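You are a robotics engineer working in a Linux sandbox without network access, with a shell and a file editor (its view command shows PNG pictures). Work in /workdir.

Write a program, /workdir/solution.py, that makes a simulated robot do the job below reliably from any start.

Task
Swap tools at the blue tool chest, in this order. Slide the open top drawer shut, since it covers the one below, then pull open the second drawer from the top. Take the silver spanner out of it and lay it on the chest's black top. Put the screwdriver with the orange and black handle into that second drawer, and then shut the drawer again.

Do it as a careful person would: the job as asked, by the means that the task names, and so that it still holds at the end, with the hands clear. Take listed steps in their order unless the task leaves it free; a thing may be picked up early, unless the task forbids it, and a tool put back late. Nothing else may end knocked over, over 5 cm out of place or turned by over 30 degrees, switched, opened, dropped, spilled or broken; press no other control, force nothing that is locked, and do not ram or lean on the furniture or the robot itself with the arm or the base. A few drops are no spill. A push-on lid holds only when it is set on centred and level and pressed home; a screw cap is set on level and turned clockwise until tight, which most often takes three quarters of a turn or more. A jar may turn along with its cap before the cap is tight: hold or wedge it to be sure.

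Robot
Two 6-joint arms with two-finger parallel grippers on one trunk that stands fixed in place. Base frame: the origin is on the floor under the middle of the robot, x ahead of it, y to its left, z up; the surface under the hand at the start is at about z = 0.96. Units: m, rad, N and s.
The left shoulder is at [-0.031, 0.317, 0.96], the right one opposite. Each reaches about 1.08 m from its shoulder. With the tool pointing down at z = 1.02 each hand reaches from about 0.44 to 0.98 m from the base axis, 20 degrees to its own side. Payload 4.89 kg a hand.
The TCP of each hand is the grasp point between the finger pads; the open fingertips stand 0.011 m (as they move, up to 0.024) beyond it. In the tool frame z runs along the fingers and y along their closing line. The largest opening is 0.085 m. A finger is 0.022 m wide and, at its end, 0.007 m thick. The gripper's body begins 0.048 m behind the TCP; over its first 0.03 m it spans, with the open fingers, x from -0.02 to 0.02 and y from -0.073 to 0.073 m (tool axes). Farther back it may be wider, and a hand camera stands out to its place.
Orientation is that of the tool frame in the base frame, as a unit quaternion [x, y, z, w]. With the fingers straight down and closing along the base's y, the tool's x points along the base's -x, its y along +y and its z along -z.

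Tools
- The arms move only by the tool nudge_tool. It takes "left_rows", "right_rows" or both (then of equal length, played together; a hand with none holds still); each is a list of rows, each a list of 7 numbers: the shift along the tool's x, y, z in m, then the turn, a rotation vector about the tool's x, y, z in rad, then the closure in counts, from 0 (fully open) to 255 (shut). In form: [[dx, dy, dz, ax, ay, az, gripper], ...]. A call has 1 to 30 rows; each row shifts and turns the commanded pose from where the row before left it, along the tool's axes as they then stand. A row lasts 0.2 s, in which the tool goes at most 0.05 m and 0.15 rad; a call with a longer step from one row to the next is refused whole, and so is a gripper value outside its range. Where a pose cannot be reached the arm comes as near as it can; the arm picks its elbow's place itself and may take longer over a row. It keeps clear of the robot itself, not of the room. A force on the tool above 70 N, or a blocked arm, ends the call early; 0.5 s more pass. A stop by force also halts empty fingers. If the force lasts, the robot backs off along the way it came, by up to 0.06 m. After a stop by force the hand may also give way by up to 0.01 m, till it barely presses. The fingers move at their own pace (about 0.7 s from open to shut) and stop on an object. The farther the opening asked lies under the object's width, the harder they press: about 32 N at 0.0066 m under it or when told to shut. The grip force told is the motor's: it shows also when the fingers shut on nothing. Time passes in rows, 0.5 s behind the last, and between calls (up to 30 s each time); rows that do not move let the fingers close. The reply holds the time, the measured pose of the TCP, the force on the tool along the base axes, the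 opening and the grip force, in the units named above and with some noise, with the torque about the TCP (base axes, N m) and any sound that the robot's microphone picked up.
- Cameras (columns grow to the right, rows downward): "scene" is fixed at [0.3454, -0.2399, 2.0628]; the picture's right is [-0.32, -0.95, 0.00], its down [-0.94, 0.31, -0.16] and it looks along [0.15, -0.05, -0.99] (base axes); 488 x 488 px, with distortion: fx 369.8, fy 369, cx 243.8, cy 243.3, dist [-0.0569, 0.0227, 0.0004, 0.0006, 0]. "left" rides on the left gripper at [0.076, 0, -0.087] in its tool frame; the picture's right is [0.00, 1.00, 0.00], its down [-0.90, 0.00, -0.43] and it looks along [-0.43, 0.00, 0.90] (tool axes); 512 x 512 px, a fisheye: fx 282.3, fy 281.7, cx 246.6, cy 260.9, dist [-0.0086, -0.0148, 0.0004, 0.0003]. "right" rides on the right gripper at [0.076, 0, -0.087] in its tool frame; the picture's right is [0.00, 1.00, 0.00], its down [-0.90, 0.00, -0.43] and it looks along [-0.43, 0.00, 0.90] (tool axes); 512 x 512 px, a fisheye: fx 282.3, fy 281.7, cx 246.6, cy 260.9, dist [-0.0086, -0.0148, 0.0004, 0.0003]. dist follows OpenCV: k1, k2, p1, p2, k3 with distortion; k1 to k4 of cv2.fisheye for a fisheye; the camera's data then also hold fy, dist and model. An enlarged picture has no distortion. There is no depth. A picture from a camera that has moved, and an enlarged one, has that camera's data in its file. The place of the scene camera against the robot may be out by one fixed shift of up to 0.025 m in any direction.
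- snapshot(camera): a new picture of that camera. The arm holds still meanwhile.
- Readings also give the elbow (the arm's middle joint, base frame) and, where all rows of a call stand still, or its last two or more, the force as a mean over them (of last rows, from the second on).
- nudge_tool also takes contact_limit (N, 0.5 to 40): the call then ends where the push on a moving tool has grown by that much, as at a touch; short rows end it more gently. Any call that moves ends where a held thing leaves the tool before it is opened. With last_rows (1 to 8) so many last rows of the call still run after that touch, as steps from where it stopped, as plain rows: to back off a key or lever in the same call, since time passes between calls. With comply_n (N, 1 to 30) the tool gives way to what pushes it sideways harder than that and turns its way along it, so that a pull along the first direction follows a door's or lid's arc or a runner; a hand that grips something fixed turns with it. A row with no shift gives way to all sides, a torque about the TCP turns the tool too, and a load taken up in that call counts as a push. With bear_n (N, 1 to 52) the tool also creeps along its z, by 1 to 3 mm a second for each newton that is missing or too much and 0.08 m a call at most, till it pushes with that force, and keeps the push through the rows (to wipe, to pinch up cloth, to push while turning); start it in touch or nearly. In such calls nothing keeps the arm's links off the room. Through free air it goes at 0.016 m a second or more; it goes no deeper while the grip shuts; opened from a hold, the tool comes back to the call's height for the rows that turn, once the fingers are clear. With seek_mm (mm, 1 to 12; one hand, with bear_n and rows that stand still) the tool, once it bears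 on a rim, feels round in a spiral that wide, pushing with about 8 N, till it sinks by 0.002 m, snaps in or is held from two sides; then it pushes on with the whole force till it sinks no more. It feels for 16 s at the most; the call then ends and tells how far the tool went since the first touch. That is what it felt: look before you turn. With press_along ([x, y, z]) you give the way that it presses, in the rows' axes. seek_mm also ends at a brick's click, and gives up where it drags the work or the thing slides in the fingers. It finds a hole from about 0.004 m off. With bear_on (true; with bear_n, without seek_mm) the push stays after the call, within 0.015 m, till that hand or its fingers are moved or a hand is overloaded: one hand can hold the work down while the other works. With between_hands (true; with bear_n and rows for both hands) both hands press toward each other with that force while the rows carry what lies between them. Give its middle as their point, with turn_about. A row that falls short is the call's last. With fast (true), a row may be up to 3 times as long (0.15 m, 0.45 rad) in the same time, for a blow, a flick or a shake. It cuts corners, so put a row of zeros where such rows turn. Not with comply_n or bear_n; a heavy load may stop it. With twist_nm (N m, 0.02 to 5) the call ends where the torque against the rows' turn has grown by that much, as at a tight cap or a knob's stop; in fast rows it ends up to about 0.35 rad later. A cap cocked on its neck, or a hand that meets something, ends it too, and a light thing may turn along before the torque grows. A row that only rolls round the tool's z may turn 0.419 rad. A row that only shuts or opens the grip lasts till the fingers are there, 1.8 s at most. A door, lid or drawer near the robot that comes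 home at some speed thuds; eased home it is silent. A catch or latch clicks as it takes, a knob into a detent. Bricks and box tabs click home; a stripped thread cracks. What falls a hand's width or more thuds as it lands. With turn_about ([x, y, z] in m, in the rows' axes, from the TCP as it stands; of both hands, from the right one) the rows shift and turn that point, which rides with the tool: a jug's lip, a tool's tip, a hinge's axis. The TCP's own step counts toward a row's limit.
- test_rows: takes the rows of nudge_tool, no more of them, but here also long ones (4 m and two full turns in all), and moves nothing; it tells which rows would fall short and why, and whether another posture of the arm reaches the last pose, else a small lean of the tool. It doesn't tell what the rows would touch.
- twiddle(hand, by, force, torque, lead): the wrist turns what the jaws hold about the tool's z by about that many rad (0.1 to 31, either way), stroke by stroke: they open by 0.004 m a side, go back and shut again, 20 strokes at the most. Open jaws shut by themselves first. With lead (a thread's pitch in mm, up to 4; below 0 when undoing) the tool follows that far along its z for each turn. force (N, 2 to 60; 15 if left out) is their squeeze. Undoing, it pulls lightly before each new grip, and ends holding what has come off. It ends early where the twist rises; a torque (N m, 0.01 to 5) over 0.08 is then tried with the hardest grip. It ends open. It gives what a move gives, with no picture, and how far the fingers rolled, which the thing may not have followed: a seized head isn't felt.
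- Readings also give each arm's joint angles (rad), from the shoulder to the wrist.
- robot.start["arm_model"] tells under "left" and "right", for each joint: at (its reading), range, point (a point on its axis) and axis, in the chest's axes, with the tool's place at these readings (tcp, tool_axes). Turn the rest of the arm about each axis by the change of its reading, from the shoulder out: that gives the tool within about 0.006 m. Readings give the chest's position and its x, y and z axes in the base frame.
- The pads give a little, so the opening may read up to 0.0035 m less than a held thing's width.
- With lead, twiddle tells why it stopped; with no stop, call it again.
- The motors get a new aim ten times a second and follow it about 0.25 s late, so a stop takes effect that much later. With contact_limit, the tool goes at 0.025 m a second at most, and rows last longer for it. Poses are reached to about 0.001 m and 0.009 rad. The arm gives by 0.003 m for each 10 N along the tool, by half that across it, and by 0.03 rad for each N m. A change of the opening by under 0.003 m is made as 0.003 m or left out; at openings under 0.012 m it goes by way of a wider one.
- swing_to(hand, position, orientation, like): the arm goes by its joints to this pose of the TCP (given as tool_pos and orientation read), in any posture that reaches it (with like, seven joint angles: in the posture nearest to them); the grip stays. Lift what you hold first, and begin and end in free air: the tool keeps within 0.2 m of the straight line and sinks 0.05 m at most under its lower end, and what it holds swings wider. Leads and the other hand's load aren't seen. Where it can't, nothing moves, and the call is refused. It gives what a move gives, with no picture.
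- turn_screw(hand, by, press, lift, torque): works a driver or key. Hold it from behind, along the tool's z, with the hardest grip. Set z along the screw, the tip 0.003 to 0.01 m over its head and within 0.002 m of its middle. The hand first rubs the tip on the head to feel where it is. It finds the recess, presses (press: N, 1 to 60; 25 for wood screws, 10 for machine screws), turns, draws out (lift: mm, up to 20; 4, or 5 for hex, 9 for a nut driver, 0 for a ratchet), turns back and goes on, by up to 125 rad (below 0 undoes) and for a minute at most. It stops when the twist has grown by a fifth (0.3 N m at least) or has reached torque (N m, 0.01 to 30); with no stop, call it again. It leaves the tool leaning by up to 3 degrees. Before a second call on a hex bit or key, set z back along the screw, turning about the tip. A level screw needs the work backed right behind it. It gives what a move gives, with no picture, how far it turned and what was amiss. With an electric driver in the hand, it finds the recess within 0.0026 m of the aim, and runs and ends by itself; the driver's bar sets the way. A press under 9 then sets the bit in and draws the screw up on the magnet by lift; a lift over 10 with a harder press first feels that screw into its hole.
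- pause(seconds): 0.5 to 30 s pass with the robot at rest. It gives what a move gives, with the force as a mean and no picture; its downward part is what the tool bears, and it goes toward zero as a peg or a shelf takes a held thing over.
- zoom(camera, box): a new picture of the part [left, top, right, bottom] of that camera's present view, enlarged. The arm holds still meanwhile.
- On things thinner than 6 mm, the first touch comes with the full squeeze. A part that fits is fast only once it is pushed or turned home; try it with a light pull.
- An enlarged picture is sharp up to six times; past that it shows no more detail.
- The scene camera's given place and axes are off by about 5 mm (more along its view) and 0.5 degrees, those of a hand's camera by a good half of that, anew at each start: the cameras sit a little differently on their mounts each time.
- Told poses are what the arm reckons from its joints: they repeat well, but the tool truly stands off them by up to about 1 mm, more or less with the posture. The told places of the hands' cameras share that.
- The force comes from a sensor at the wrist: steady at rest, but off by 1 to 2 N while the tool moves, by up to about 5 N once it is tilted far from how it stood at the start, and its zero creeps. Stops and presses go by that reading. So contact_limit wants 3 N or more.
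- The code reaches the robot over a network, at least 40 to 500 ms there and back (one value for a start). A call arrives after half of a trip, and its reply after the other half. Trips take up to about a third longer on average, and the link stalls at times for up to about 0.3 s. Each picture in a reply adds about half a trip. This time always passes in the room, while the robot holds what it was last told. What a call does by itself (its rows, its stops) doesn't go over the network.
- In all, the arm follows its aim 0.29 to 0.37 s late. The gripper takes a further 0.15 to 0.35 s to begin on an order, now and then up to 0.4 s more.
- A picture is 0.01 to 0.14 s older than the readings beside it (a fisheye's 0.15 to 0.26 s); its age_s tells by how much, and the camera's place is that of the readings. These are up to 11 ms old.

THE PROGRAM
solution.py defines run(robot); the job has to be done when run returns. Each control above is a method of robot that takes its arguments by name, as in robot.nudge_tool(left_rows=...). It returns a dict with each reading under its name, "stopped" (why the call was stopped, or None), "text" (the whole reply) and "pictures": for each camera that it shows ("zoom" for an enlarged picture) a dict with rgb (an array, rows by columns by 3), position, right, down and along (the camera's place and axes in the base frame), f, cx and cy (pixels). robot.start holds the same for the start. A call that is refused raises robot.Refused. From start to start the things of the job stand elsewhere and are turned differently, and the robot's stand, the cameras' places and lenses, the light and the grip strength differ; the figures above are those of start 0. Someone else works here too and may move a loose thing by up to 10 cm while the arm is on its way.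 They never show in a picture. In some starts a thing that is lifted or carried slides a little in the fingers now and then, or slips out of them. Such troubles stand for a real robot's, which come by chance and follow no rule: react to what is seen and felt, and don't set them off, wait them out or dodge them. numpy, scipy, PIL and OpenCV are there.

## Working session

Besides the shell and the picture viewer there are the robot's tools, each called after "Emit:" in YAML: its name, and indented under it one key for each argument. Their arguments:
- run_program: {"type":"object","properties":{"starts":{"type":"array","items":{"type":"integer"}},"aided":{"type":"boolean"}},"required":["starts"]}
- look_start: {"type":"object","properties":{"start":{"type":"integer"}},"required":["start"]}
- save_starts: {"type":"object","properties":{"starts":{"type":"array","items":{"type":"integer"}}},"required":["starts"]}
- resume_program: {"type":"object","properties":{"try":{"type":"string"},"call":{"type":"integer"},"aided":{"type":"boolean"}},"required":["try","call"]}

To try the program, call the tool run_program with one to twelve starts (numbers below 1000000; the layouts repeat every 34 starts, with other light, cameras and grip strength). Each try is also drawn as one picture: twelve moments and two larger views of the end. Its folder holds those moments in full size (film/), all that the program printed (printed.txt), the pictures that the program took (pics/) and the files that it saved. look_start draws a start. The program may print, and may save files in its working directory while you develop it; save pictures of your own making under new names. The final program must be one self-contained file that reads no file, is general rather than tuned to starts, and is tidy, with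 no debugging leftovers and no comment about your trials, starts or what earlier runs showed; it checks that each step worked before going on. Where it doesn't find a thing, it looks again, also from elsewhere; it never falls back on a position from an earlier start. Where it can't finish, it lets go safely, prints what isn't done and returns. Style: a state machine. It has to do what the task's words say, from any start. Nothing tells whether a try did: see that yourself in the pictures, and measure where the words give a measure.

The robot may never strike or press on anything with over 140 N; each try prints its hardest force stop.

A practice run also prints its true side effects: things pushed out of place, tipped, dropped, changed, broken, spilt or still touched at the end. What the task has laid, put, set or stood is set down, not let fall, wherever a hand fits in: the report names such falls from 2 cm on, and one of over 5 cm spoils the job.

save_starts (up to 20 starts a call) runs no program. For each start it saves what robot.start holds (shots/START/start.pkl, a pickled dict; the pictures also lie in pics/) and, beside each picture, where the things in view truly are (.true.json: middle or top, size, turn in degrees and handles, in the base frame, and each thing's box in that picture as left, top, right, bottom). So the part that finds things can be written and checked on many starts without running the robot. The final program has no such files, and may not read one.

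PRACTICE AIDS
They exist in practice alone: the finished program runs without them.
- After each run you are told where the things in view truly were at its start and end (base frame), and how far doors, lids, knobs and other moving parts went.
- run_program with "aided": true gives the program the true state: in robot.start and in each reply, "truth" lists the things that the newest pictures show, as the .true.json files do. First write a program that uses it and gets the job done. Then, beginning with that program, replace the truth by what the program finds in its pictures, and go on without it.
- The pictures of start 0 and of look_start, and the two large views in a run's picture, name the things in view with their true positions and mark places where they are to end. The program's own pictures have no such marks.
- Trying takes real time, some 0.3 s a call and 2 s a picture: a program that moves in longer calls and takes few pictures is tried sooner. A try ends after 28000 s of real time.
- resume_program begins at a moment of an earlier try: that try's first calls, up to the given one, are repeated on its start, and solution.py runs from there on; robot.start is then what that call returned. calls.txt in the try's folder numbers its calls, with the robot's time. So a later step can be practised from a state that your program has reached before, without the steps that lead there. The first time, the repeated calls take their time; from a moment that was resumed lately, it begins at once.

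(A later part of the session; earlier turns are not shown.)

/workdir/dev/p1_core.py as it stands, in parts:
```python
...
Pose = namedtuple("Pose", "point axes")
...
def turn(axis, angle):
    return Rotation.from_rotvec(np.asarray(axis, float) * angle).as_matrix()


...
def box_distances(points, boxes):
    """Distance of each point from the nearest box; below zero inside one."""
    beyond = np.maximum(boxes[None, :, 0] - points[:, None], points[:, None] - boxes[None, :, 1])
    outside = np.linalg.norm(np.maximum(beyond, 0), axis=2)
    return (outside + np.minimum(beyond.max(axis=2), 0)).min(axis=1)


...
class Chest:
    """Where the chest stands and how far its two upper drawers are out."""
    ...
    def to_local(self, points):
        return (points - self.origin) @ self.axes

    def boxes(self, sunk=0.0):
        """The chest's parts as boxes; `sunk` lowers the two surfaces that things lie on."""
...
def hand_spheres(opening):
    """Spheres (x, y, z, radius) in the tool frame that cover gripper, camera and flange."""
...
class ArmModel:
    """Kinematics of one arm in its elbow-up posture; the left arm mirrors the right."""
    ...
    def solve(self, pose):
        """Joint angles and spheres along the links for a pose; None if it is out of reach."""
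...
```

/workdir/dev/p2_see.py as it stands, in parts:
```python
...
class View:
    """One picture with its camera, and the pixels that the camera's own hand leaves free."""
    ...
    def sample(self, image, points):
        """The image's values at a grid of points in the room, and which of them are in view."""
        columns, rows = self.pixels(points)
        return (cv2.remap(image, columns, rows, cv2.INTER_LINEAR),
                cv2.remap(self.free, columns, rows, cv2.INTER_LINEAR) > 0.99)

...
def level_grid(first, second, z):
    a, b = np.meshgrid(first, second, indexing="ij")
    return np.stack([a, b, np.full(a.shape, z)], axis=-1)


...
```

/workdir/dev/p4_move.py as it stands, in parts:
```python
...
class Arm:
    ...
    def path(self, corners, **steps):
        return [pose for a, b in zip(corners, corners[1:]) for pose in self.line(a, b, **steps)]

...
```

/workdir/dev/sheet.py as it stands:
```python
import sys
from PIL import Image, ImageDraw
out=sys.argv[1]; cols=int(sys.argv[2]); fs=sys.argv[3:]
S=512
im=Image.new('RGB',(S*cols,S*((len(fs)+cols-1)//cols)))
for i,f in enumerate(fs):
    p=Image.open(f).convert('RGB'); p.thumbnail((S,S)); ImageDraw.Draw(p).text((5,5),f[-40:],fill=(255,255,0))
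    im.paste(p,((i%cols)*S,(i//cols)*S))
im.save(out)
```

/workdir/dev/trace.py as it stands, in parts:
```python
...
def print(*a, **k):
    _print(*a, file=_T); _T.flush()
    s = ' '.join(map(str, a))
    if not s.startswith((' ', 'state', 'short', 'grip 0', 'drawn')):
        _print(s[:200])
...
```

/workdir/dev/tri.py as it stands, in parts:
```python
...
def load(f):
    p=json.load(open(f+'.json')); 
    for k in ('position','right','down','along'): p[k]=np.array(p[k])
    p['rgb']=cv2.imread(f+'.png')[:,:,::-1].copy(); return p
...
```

View /workdir/runs/010_start16/film.png

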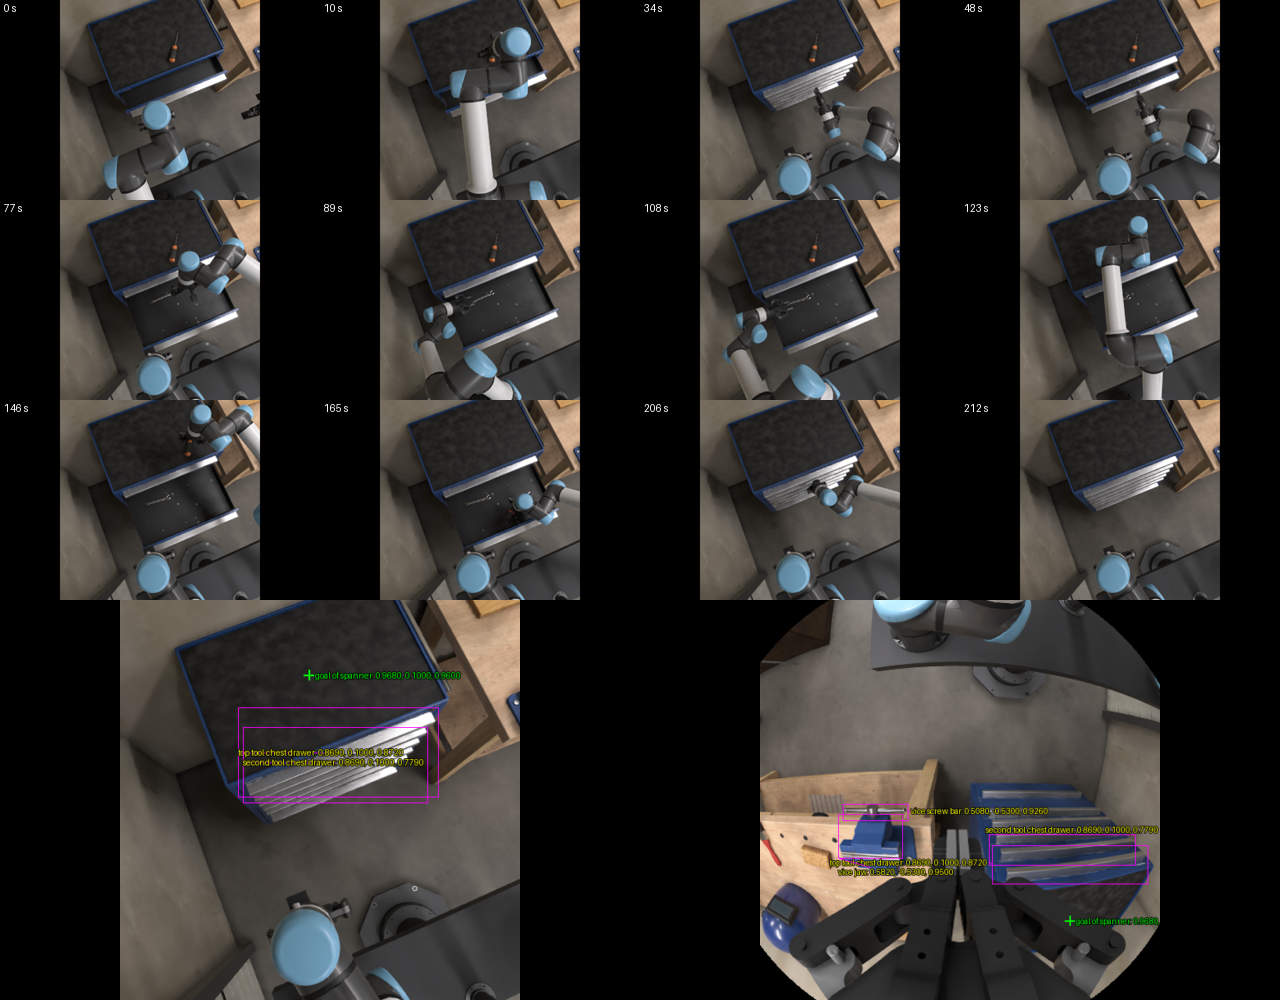

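```bash
cd /workdir; cat > dev/lib.py <<'EOF'
import sys, json, glob, os, pickle, numpy as np
from PIL import Image
D = os.path.dirname(os.path.abspath(__file__))
def load_parts(parts=('p1_core','p2_see','p3_things','p4_move','p5_job')):
    import types
    m = types.ModuleType('sol')
    for p in parts:
        exec(compile(open(f'{D}/{p}.py').read(), p + '.py', 'exec'), m.__dict__)
    return m
def picture(png):
    j = json.load(open(png[:-4] + '.json')); j['rgb'] = np.array(Image.open(png).convert('RGB')); return j
def run_views(run):
    """(record, png) for each logged hand view"""
    if not os.path.exists(run + '/views.json'): return []
    log = json.load(open(run + '/views.json'))
    pics = [p for p in sorted(glob.glob(run + '/pics/*.png')) if ('left' in p or 'right' in p) and not os.path.basename(p).startswith('000')]
    out = []; k = 0
    for r in log:
        while k < len(pics):
            j = json.load(open(pics[k][:-4] + '.json')); k += 1
            if np.linalg.norm(np.array(j['position']) - r['eye']) < 1e-3:
                out.append((r, pics[k - 1])); break
    return out
EOF
cat > /tmp/a.py <<'EOF'
import sys; sys.path.insert(0,'/workdir/dev')
from lib import *
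S=load_parts()
for run in sorted(glob.glob('/workdir/runs/0*'), key=lambda r:int(r.split('start')[1])):
    V=run_views(run)
    if not V or run.split('/')[-1]<'008': continue
    for r,p in V:
        t=r['truth'].get('spanner')
        if t and r['chest'][4]>0.1:
            c=S.Chest(*r['chest'][:3]); l=c.to_local(np.array(t['handles'][0]))
            print(run.split('/')[-1], len(V), 'behind front %.3f v %.3f yaw %.0f'%(0.213+r['chest'][4]-l[0], l[1], (t['yaw']-np.degrees(c.heading)+180)%360-180), [k for k in r['truth'] if 'chest' not in k and 'vice' not in k]); break
print(V[1][0]['truth'].get('spanner')); print(json.load(open(V[1][1][:-4]+'.json')))
st=pickle.load(open('/workdir/shots/16/start.pkl','rb'))
m=S.ArmModel(st,'left')
V=run_views('/workdir/runs/010_start16')
for r,p in V:
    if r['held']:
        ax=np.array(r['axes']); print(ax.round(2), r['chest']); break
c=S.Chest(*r['chest'][:3]); c.drawn=r['chest'][3:]
for pt in ([0.651,0.2514,0.8086],[0.6441,0.2454,0.8678],[0.6441,0.2454,0.885],[0.6441,0.2454,0.9]):
    pose=S.Pose(np.array(pt),ax); j,sp=m.solve(pose); h=S.hand_spheres(0.0132); h[:,:3]=pose.point+h[:,:3]@ax.T
    a=np.vstack([h,sp]); g=S.box_distances(c.to_local(a[:,:3]),c.boxes())-a[:,3]
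    o=np.argsort(g)[:4]; print(j.round(2),[(int(i),round(g[i],3),c.to_local(a[i,:3]).round(3).tolist()) for i in o])
print(len(h))
EOF
python3 /tmp/a.py; grep -m1 'passed its limit' runs/010_start16/calls.txt | cut -c1-600; sed -n 55,60p runs/010_start16/calls.txt | cut -c1-300
```

```text
009_start0 3 behind front 0.171 v -0.060 yaw 75 ['spanner', 'cross screwdriver']
008_start1 13 behind front 0.121 v 0.155 yaw -154 ['spanner', 'cross screwdriver']
009_start2 15 behind front 0.195 v -0.026 yaw -145 ['spanner', 'cross screwdriver', 'flat screwdriver']
009_start3 15 behind front 0.110 v -0.089 yaw -170 ['spanner', 'cross screwdriver', 'flat screwdriver']
009_start4 17 behind front 0.100 v 0.018 yaw -70 ['spanner', 'cross screwdriver']
010_start5 14 behind front 0.221 v 0.094 yaw 118 ['spanner', 'cross screwdriver']
009_start6 13 behind front 0.118 v 0.148 yaw 32 ['spanner', 'cross screwdriver', 'flat screwdriver']
010_start7 13 behind front 0.213 v 0.020 yaw -45 ['spanner', 'cross screwdriver', 'flat screwdriver']
010_start8 18 behind front 0.322 v -0.058 yaw -154 ['spanner', 'cross screwdriver']
010_start9 13 behind front 0.051 v 0.056 yaw 66 ['spanner', 'cross screwdriver']
010_start10 17 behind front 0.319 v 0.082 yaw -131 ['spanner', 'cross screwdriver']
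009_start11 13 behind front 0.121 v 0.063 yaw -87 ['spanner', 'cross screwdriver']
010_start12 13 behind front 0.284 v -0.014 yaw -143 ['spanner', 'cross screwdriver']
010_start13 17 behind front 0.136 v -0.192 yaw 73 ['spanner', 'cross screwdriver']
010_start14 26 behind front 0.081 v -0.225 yaw -151 ['spanner', 'cross screwdriver']
009_start15 15 behind front 0.232 v 0.101 yaw -124 ['spanner', 'cross screwdriver']
010_start16 15 behind front 0.251 v -0.094 yaw 95 ['spanner', 'cross screwdriver']
010_start17 13 behind front 0.137 v -0.027 yaw -26 ['spanner', 'cross screwdriver', 'flat screwdriver']
010_start18 16 behind front 0.114 v 0.217 yaw -7 ['spanner', 'cross screwdriver']
010_start19 13 behind front 0.127 v 0.013 yaw -130 ['spanner', 'cross screwdriver', 'flat screwdriver']
009_start33 13 behind front 0.260 v 0.020 yaw 33 ['spanner', 'cross screwdriver']
{'name': 'spanner', 'centre': [0.616, 0.028, 0.762], 'size': [0.174, 0.03, 0.009], 'yaw': -147.0, 'tilt': 1, 'foot_top_z': [0.757, 0.768], 'handles': [[0.615, 0.028, 0.762]]}
{'position': [0.4738, 0.0467, 1.1566], 'right': [0.0065, 1.0, 0.0027], 'down': [0.9667, -0.007, 0.2556], 'along': [0.2556, 0.001, -0.9668], 'f': 282.3, 'cx': 246.6, 'cy': 260.9, 'fy': 281.7, 'dist': [-0.0086, -0.0148, 0.0004, 0.0003], 'model': 'fisheye', 'age_s': 0.209}
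[[ 0.04 -1.    0.06]
 [-0.57 -0.07 -0.82]
 [ 0.82 -0.   -0.57]] [0.9652168052628224, 0.08739884909175683, 3.1316338848421372, 0.0, 0.3484961349129168]
[-0.29  0.63  1.93  2.27  0.64  1.21] [(33, np.float64(0.011), [0.328, -0.3, 0.853]), (31, np.float64(0.021), [0.326, -0.284, 0.894]), (26, np.float64(0.024), [0.263, -0.216, 0.852]), (24, np.float64(0.025), [0.264, -0.224, 0.841])]
[-0.28  0.5   1.94  2.15  0.64  1.22] [(26, np.float64(-0.0), [0.27, -0.21, 0.911]), (24, np.float64(0.002), [0.27, -0.218, 0.9]), (22, np.float64(0.013), [0.281, -0.192, 0.9]), (20, np.float64(0.019), [0.282, -0.2, 0.888])]
[-0.28  0.47  1.93  2.11  0.64  1.22] [(26, np.float64(-0.0), [0.27, -0.21, 0.928]), (24, np.float64(0.0), [0.27, -0.218, 0.917]), (22, np.float64(0.012), [0.281, -0.192, 0.917]), (20, np.float64(0.013), [0.282, -0.2, 0.906])]
[-0.28  0.44  1.92  2.08  0.64  1.22] [(24, np.float64(0.001), [0.27, -0.218, 0.932]), (26, np.float64(0.008), [0.27, -0.21, 0.943]), (22, np.float64(0.013), [0.281, -0.192, 0.932]), (20, np.float64(0.013), [0.282, -0.2, 0.921])]
36
55 105.0 s nudge_tool
56 106.4 s nudge_tool
57 108.0 s nudge_tool
58 109.8 s nudge_tool
59 110.0 s snapshot
60 110.3 s test_rows
```

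```bash
cd /workdir; grep -E '^(state|short|grip|lost|carry|moved)|left the' runs/010_start14/trace.txt | cut -c1-120 | tr '\n' '|' | sed 's/state //g; s/spanner/sp/g; s/screwdriver/sd/g'; echo; grep -h 'left the tool' runs/010_*/trace.txt | cut -c1-150; python3 - <<'EOF'
import sys; sys.path.insert(0,'/workdir/dev')
from lib import *
for r,p in run_views('/workdir/runs/010_start14'):
    t=r['truth'].get('cross screwdriver'); s=r['truth'].get('spanner')
    print(r['clock'], os.path.basename(p), r['held'], t and (t['centre'],t['yaw'],t['tilt']), s and (s['centre'],s['yaw'],s['tilt']))
EOF
```

```text
find_chest sp 0.0|shut_top sp 9.8|unlatch sp 24.7|draw_out sp 49.4|find_thing sp 79.7|grip sp 82.5|short -0.0005270691990835186|grip 0.0137|carry sp 96.4|carry: no place|carry sp 98.4|carry: no place|carry sp 113.1|short 0.00029865873740513607 0.0137|find_thing sd 149.8|grip sd 160.0|short -0.00013487193748029647|grip 0.0333|carry sd 176.7|    182.4 l 18  [0.6145, 0.2155, 1.0118] F [-0.2, -0.6, 0.3] w 0.0 21.2 q [0.12, 0.24, 1.63, 1.87, 1.57, -1.44] stopped |lost it|find_thing sd 182.4|grip sd 188.1|short 0.02945695056972252|grip 0.0|find_thing sd 207.0|grip sd 213.6|short 0.02439686251866719|grip 0.0|find_thing sd 233.1|grip sd 239.5|short 0.023546652514591242|grip 0.0|find_thing sd 258.6|grip sd 265.1|short 0.0213551119015647|grip 0.0|find_thing sd 284.5|grip sd 291.1|short 0.02192423846957791|grip 0.0|find_thing sd 310.3|grip sd 316.6|short 0.03239121878611104|grip 0.0|find_thing sd 334.9|grip sd 340.8|short 0.023143079914708077|grip 0.0|
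    97.7 r 17  [0.6116, -0.1498, 1.0274] F [0.7, -0.4, 1.7] w 0.0 30.6 q [0.04, 0.1, 2.06, 2.68, 1.09, -0.68] stopped in row 10 (right hand): the held
    92.6 r 5  [0.4902, 0.2922, 0.8273] F [-0.4, -0.3, 0.1] w 0.0 26.1 q [0.87, 0.97, 0.93, 1.91, 1.57, -0.41] stopped in row 5 (right hand): the held 
    113.1 r 5  [0.491, 0.2907, 0.8323] F [0.2, 0.3, -0.4] w 0.0 29.2 q [0.86, 0.96, 0.94, 1.9, 1.57, -0.41] stopped in row 5 (right hand): the held th
    182.4 l 18  [0.6145, 0.2155, 1.0118] F [-0.2, -0.6, 0.3] w 0.0 21.2 q [0.12, 0.24, 1.63, 1.87, 1.57, -1.44] stopped in row 11 (left hand): the hel
    131.5 l 1  [0.8253, 0.0413, 0.9845] F [1.3, 0.2, 0.9] w 0.0 20.3 q [0.3, 0.89, 0.7, 1.68, 1.54, -0.3] stopped in row 1 (left hand): the held thing
    132.8 l 22  [0.5851, 0.0981, 1.0297] F [0.2, -0.5, 0.6] w 0.0 20.9 q [0.33, 0.29, 1.52, 1.81, 1.57, 1.74] stopped in row 13 (left hand): the held 
    86.7 r 22  [0.6238, 0.0513, 1.0298] F [0.3, 1.0, 0.0] w 0.0 28.5 q [0.52, 0.4, 1.55, 2.39, 1.6, 0.07] stopped in row 11 (right hand): the held thi
    141.8 l 5  [0.8893, 0.0513, 1.0265] F [-0.9, -0.5, -1.5] w 0.0 28.0 q [0.31, 0.94, 0.6, 1.84, 1.73, 0.47] stopped in row 5 (left hand): the held t
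9.8 009_left.png False ([0.861, 0.181, 0.975], -89.0, 0) None
79.7 044_right.png False ([0.861, 0.181, 0.975], -89.0, 0) ([0.485, 0.322, 0.762], 29.0, 1)
82.5 048_right.png False ([0.861, 0.181, 0.975], -89.0, 0) ([0.485, 0.322, 0.762], 29.0, 1)
87.0 053_right.png False ([0.861, 0.181, 0.975], -89.0, 0) ([0.485, 0.322, 0.762], 29.0, 1)
98.4 061_right.png True ([0.861, 0.181, 0.975], -89.0, 0) ([0.485, 0.323, 0.812], 30.0, 1)
113.1 065_right.png True ([0.861, 0.181, 0.975], -89.0, 0) ([0.484, 0.323, 0.861], 30.0, 1)
127.7 068_right.png True ([0.861, 0.181, 0.975], -89.0, 0) ([0.485, 0.322, 0.912], 30.0, 1)
139.1 072_right.png False ([0.861, 0.181, 0.975], -89.0, 0) ([0.82, -0.105, 1.014], 120.0, 1)
149.8 079_right.png False ([0.861, 0.181, 0.975], -89.0, 0) ([0.82, -0.105, 0.964], 120.0, 1)
160.0 086_left.png False ([0.861, 0.181, 0.975], -89.0, 0) ([0.82, -0.105, 0.964], 120.0, 1)
166.1 090_left.png False ([0.861, 0.181, 0.975], -89.0, 0) ([0.82, -0.105, 0.964], 120.0, 1)
178.8 099_left.png True ([0.861, 0.181, 1.019], -89.0, 2) ([0.82, -0.105, 0.964], 120.0, 1)
188.1 106_left.png False ([0.695, 0.131, 0.771], -99.0, 101) ([0.82, -0.105, 0.964], 120.0, 1)
195.6 110_left.png False ([0.695, 0.131, 0.771], -99.0, 101) ([0.82, -0.105, 0.964], 120.0, 1)
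213.6 123_left.png False ([0.695, 0.131, 0.771], -99.0, 101) ([0.82, -0.105, 0.964], 120.0, 1)
221.0 127_left.png False ([0.695, 0.131, 0.771], -99.0, 101) ([0.82, -0.105, 0.964], 120.0, 1)
239.5 140_left.png False ([0.695, 0.131, 0.771], -99.0, 101) ([0.82, -0.105, 0.964], 120.0, 1)
247.0 144_left.png False ([0.695, 0.131, 0.771], -99.0, 101) ([0.82, -0.105, 0.964], 120.0, 1)
265.1 156_left.png False ([0.695, 0.131, 0.771], -99.0, 101) ([0.82, -0.105, 0.964], 120.0, 1)
272.5 161_left.png False ([0.695, 0.131, 0.771], -99.0, 101) ([0.82, -0.105, 0.964], 120.0, 1)
291.1 173_left.png False ([0.694, 0.131, 0.771], -100.0, 101) ([0.82, -0.105, 0.964], 120.0, 1)
298.3 178_left.png False ([0.694, 0.131, 0.771], -100.0, 101) ([0.82, -0.105, 0.964], 120.0, 1)
316.6 190_left.png False ([0.694, 0.131, 0.771], -100.0, 101) ([0.82, -0.105, 0.964], 120.0, 1)
323.9 194_left.png False ([0.694, 0.131, 0.771], -100.0, 101) ([0.82, -0.105, 0.964], 120.0, 1)
340.8 206_left.png False ([0.694, 0.131, 0.771], -100.0, 101) ([0.82, -0.105, 0.964], 120.0, 1)
348.3 210_left.png False ([0.694, 0.131, 0.771], -100.0, 101) ([0.82, -0.105, 0.964], 120.0, 1)
```

View /workdir/runs/010_start14/film.png

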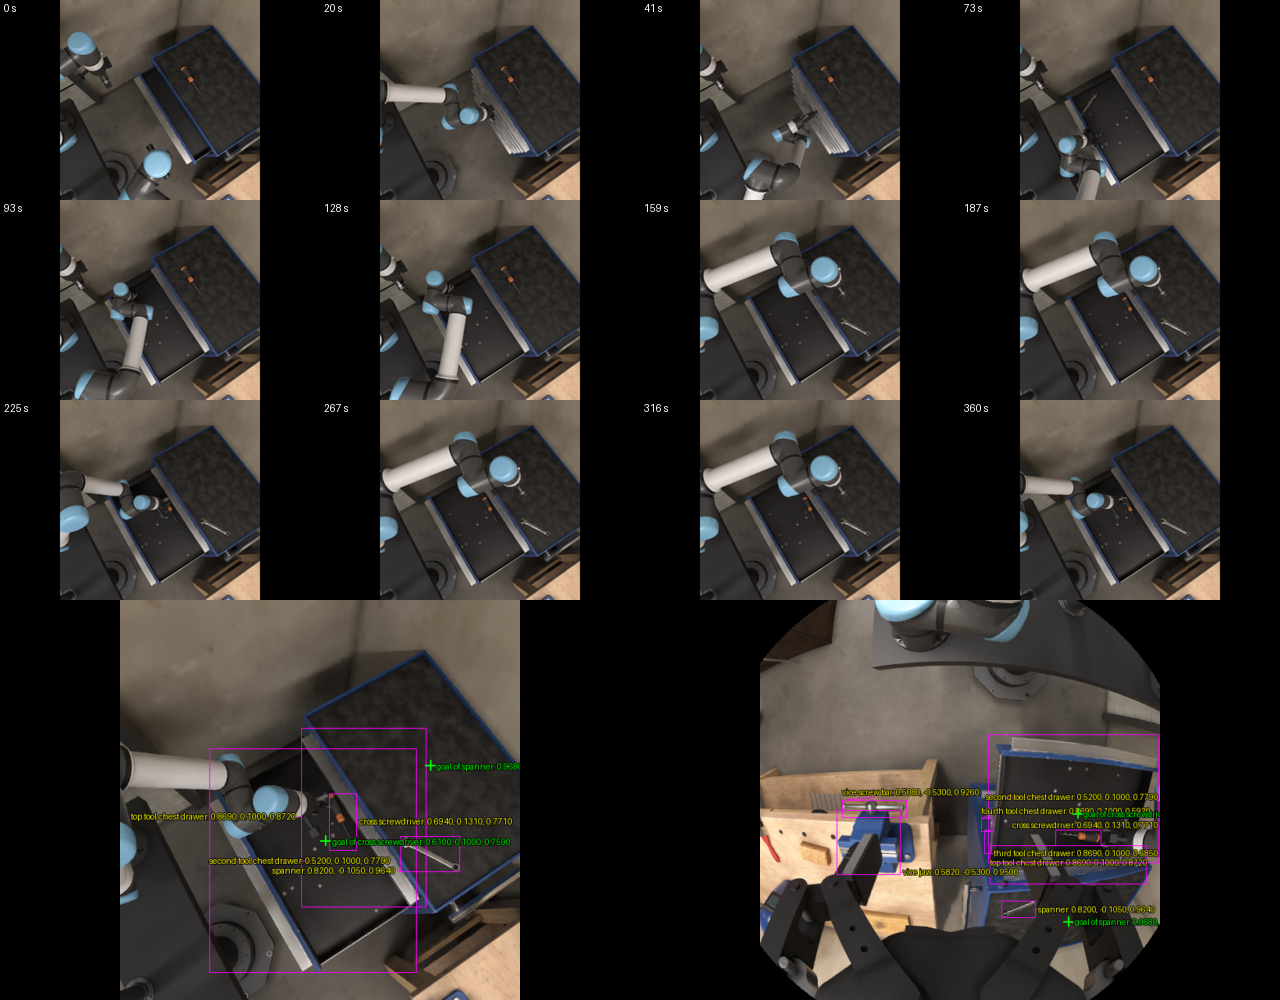

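```bash
cd /workdir; python3 - <<'EOF'
import sys; sys.path.insert(0,'/workdir/dev')
from lib import *
for run,t0 in (('010_start16',110),('009_start2',115),('009_start4',105)):
  print(run)
  for r,p in run_views('/workdir/runs/'+run):
    t=r['truth'].get('cross screwdriver')
    if t0<r['clock']<t0+55: print(r['clock'], os.path.basename(p), r['held'], np.round(r['point'],3), np.round(np.array(r['axes'])[:,2],2), t and (t['centre'],t['yaw'],t['tilt']))
EOF
awk '/state grip screwdriver/{f=1} f' runs/009_start2/printed.txt | head -12 | cut -c1-200
python3 dev/sheet.py /tmp/s.png 3 runs/010_start16/pics/066_left.png $(ls runs/010_start16/pics/*left.png | tail -n 2) $(ls runs/010_start14/pics/{090,099,110}_left.png) 2>&1 | tail -1; ls runs/010_start16/pics/*.png | xargs -n1 basename | tr '\n' ' '
```

```text
010_start16
118.0 078_left.png False [0.774 0.088 1.246] [ 0.37 -0.01 -0.93] ([0.867, 0.017, 0.975], -34.0, 0)
121.9 082_left.png False [0.821 0.046 1.049] [ 0.07 -0.05 -1.  ] ([0.867, 0.017, 0.975], -34.0, 0)
138.4 095_left.png False [0.774 0.089 1.246] [ 0.37 -0.   -0.93] ([0.867, -0.08, 0.976], -34.0, 43)
147.4 103_right.png False [ 0.822 -0.05   1.047] [ 0.07 -0.05 -1.  ] ([0.867, -0.08, 0.976], -34.0, 43)
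159.2 111_right.png True [ 0.824 -0.052  1.026] [ 0.07 -0.05 -1.  ] ([0.864, -0.078, 1.019], -34.0, 43)
164.8 115_right.png False [0.511 0.016 0.83 ] [ 0.05 -0.08 -1.  ] ([0.533, -0.026, 0.823], -64.0, 42)
009_start2
122.1 080_left.png False [0.774 0.046 1.245] [ 0.37  0.   -0.93] ([0.934, 0.029, 0.975], 90.0, 0)
132.3 087_right.png False [ 0.912 -0.048  1.054] [ 0.24  0.34 -0.91] ([0.934, 0.029, 0.975], 90.0, 0)
156.9 103_left.png False [0.772 0.044 1.246] [ 0.37  0.   -0.93] ([0.988, 0.061, 0.975], 87.0, 22)
163.0 108_left.png False [0.94  0.031 1.053] [ 0.47 -0.2  -0.86] ([0.988, 0.061, 0.975], 87.0, 22)
009_start4
107.7 075_right.png False [ 0.723 -0.006  1.246] [ 0.37 -0.   -0.93] ([0.935, -0.064, 0.975], -126.0, 0)
112.2 079_right.png False [ 0.936 -0.062  1.038] [ 0.34  0.46 -0.82] ([0.935, -0.064, 0.975], -126.0, 0)
127.8 092_right.png False [ 0.724 -0.006  1.247] [ 0.37 -0.   -0.93] ([0.927, -0.081, 0.975], -123.0, 0)
132.3 096_right.png False [ 0.932 -0.073  1.043] [ 0.28  0.42 -0.86] ([0.927, -0.081, 0.975], -123.0, 0)
147.2 108_right.png False [ 0.723 -0.006  1.246] [ 0.38  0.   -0.93] ([0.898, -0.085, 0.972], -120.0, 101)
151.8 113_right.png False [ 0.906 -0.073  1.044] [ 0.21  0.37 -0.9 ] ([0.898, -0.085, 0.972], -120.0, 101)
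state grip screwdriver 122.1
    126.5 l 13  [0.3598, 0.3395, 1.2794] F [-0.7, -0.7, 0.5] w 0.0848 0.0 q [-0.18, -0.42, 1.53, 1.11, 1.57, -0.19]  
    131.2 r 17  [0.9123, -0.0477, 1.0541] F [0.4, -0.9, -0.6] w 0.0532 0.0 q [0.19, 0.97, 0.5, 1.78, 1.28, 1.77]  
    132.3 r 1  [0.9123, -0.0476, 1.0543] F [0.4, -0.8, -0.4] w 0.0532 0.0 q [0.19, 0.96, 0.5, 1.79, 1.28, 1.77]  
    133.9 r 1  [0.9189, -0.0391, 1.0316] F [0.8, -0.7, -0.9] w 0.0532 0.0 q [0.2, 1.0, 0.49, 1.82, 1.28, 1.77]  
    136.2 r 1 5 [0.9275, -0.0267, 1.0] F [0.3, -0.7, -0.6] w 0.0532 0.0 q [0.21, 1.06, 0.47, 1.85, 1.28, 1.78]  
    139.0 r 11 4 [0.9302, -0.0226, 0.99] F [1.0, -0.1, 1.2] w 0.0532 0.0 q [0.22, 1.08, 0.46, 1.86, 1.29, 1.79] stopped in row 10 (right hand): the force on the tool changed by as much as was asked; t
short -0.0014267291178885514
    140.1 r 1  [0.9301, -0.0227, 0.99] F [1.5, -0.2, 2.2] w 0.0532 0.0 q [0.22, 1.07, 0.46, 1.86, 1.29, 1.79]  
    142.0 r 1  [0.9303, -0.0235, 0.989] F [0.3, -0.9, -0.2] w 0.0 33.3 q [0.22, 1.08, 0.45, 1.85, 1.28, 1.79]  
grip 0.0
    143.8 r 1  [0.9299, -0.0236, 0.9899] F [1.5, -0.5, 1.7] w 0.0528 0.1 q [0.22, 1.08, 0.45, 1.85, 1.28, 1.79]  
FileNotFoundError: [Errno 2] No such file or directory: 'runs/010_start16/pics/066_left.png'
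000_left.png 000_right.png 000_scene.png 005_scene.png 009_left.png 043_right.png 047_right.png 055_left.png 063_left.png 067_left.png 073_left.png 078_left.png 082_left.png 095_left.png 103_right.png 111_right.png 115_right.png 122_right.png 126_right.png 140_scene.png 
```

```bash
cd /workdir; python3 dev/sheet.py /tmp/s.png 3 runs/010_start16/pics/{047_right,082_left,111_right}.png runs/010_start14/pics/{048_right,053_right,110_left}.png
```

```text
(no output)
```

View /tmp/s.png

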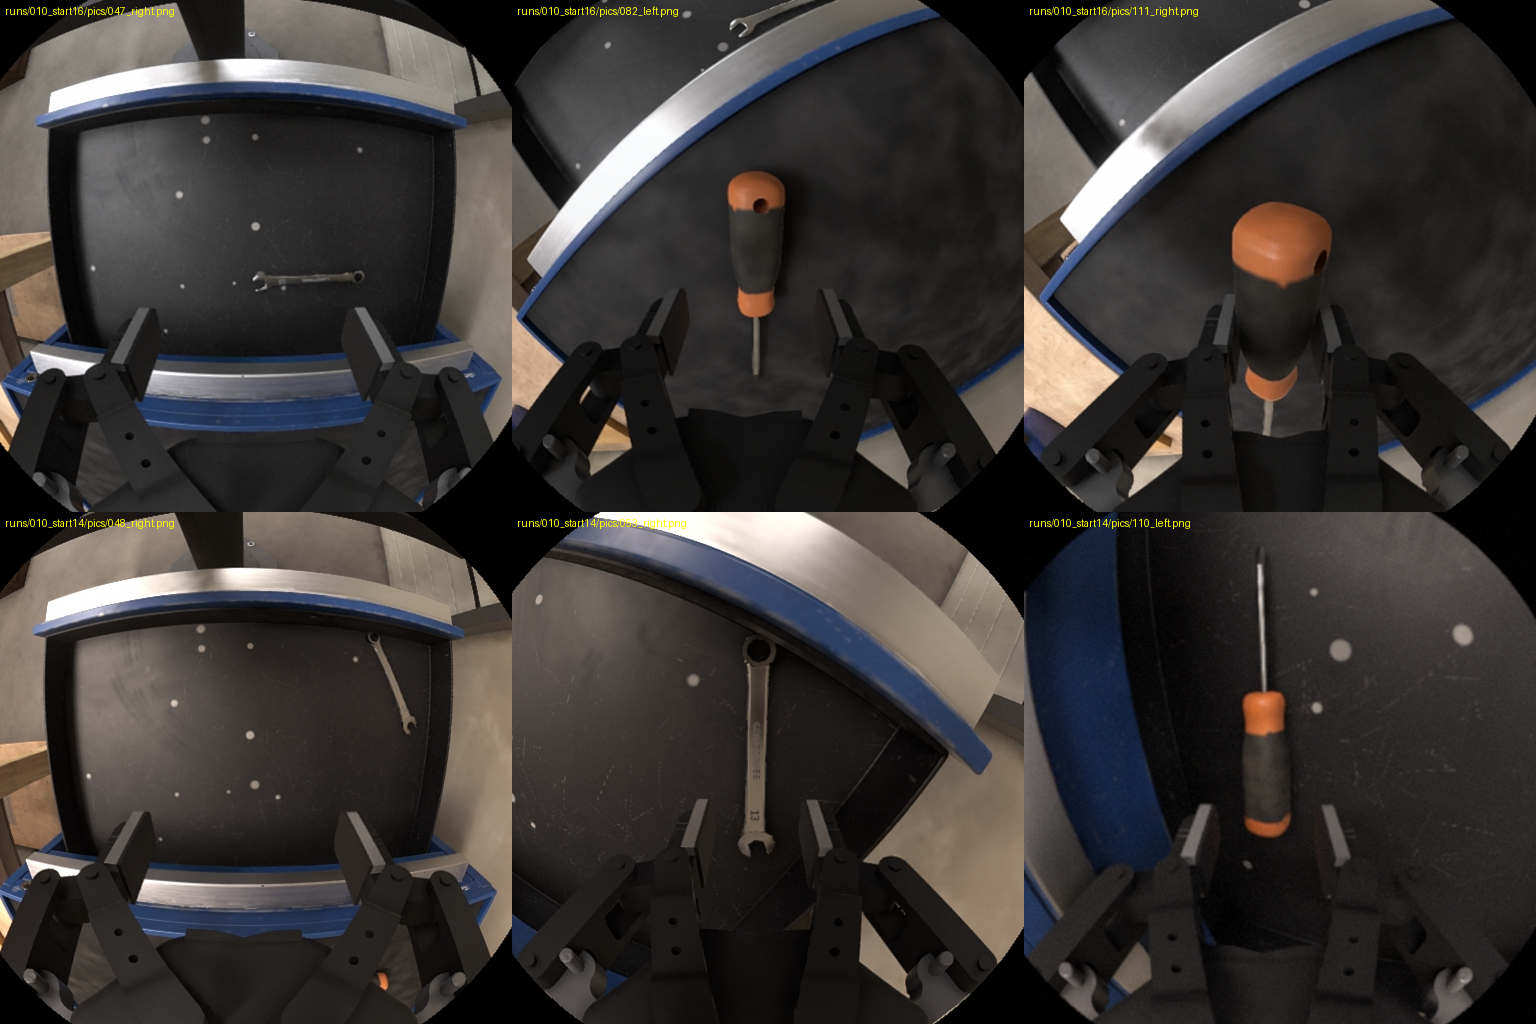

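```bash
cd /workdir; cat > /tmp/a.py <<'EOF'
import sys; sys.path.insert(0,'/workdir/dev')
from lib import *
import cv2
S=load_parts()
tiles={'spanner':[], 'cross screwdriver':[]}; sizes=set()
for run in sorted(glob.glob('/workdir/runs/0*')):
    if run.split('/')[-1]<'008': continue
    seen=set()
    for r,p in run_views(run):
        if r['held']: continue
        v=None
        for name,h in (('spanner',0.005),('cross screwdriver',0.0155)):
            t=r['truth'].get(name)
            if not t: continue
            sizes.add((name,tuple(t['size'])))
            c=np.array(t['centre']); z=(0.96 if c[2]>0.9 else 0.759)
            if abs(c[2]-z)>0.02: continue
            v=v or S.View(picture(p),S.Pose(np.array(r['point']),np.array(r['axes'])),min(r['opening'],0.085))
            a=np.radians(t['yaw']); R=S.turn(S.UP,a)
            hp=np.array(t['handles'][0]) 
            if name!='spanner': hp=hp+0.05*R[:,0]
            g=S.level_grid(np.arange(-0.12,0.12,0.001),np.arange(-0.03,0.03,0.001),0)@R.T+[hp[0],hp[1],z+h]
            im,ok=v.sample(v.rgb,g)
            key=(name,tuple(np.round(v.eye,2)))
            if ok.mean()>0.8 and key not in seen and np.linalg.norm(v.eye-c)<0.5 and (z>0.9 or v.eye[0]<0.7):
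                seen.add(key); tiles[name].append(np.transpose(im,(1,0,2)))
print(sizes)
for n,T in tiles.items():
    print(n,len(T)); T=T[::max(1,len(T)//90)][:90]
    while len(T)%6: T.append(T[0]*0)
    im=np.vstack([np.hstack(T[i:i+6]) for i in range(0,len(T),6)])
    Image.fromarray((255*(im/255)**0.7).astype(np.uint8)).save('/tmp/%s.png'%n[:4])
    m=np.median(tiles[n],axis=0); m=cv2.resize((255*(m/255)**0.7).astype(np.uint8),None,fx=6,fy=6)
    for x in range(0,1440,60): m[:8,x]=255
    for y in range(0,360,30): m[y,:8]=255
    Image.fromarray(m).save('/tmp/%s_m.png'%n[:4])
a=np.vstack([np.array(Image.open('/tmp/%s_m.png'%n)) for n in ('span','cros')]); Image.fromarray(a).save('/tmp/m.png')
EOF
python3 /tmp/a.py
```

```text
{('spanner', (0.174, 0.03, 0.009)), ('cross screwdriver', (0.204, 0.034, 0.031))}
spanner 89
cross screwdriver 107
```

View /tmp/span.png

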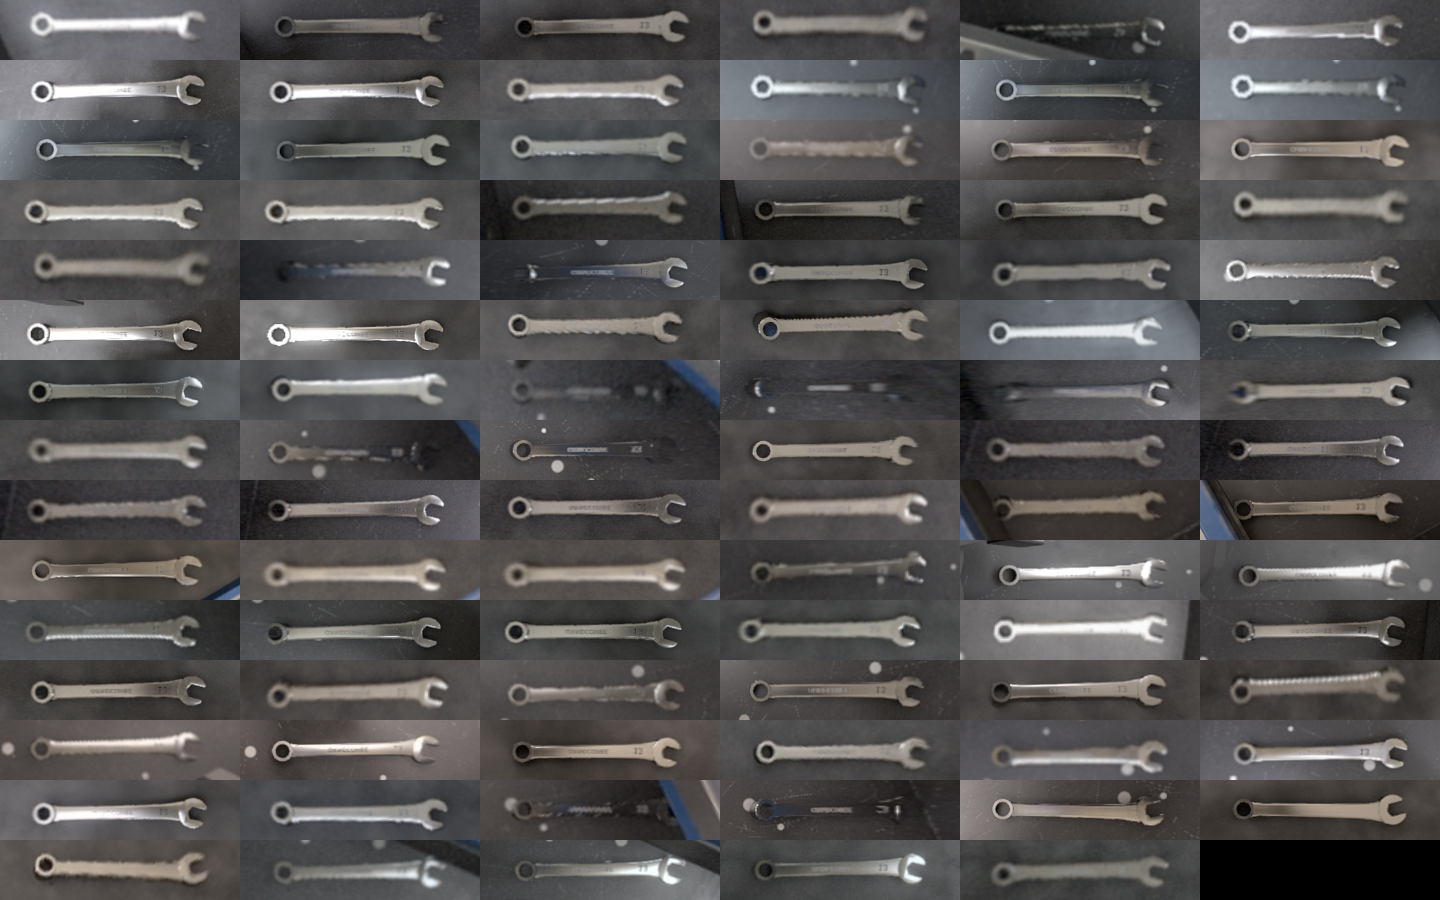

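View /tmp/m.png

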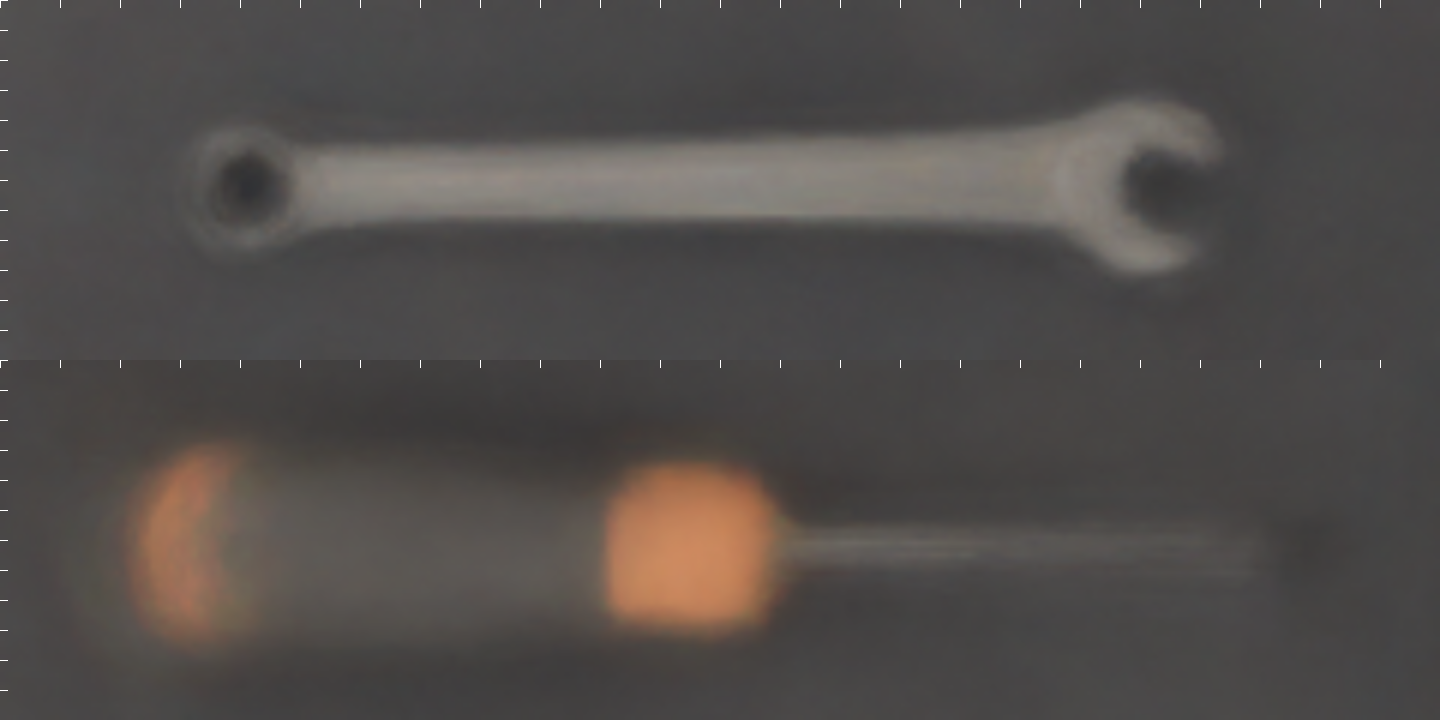

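```bash
cd /workdir; ls runs | tail -3; python3 -c "import cv2,scipy,numpy; print(cv2.__version__, scipy.__version__, numpy.__version__)"
```

```text
010_start7
010_start8
010_start9
4.12.0 1.16.1 2.3.5
```

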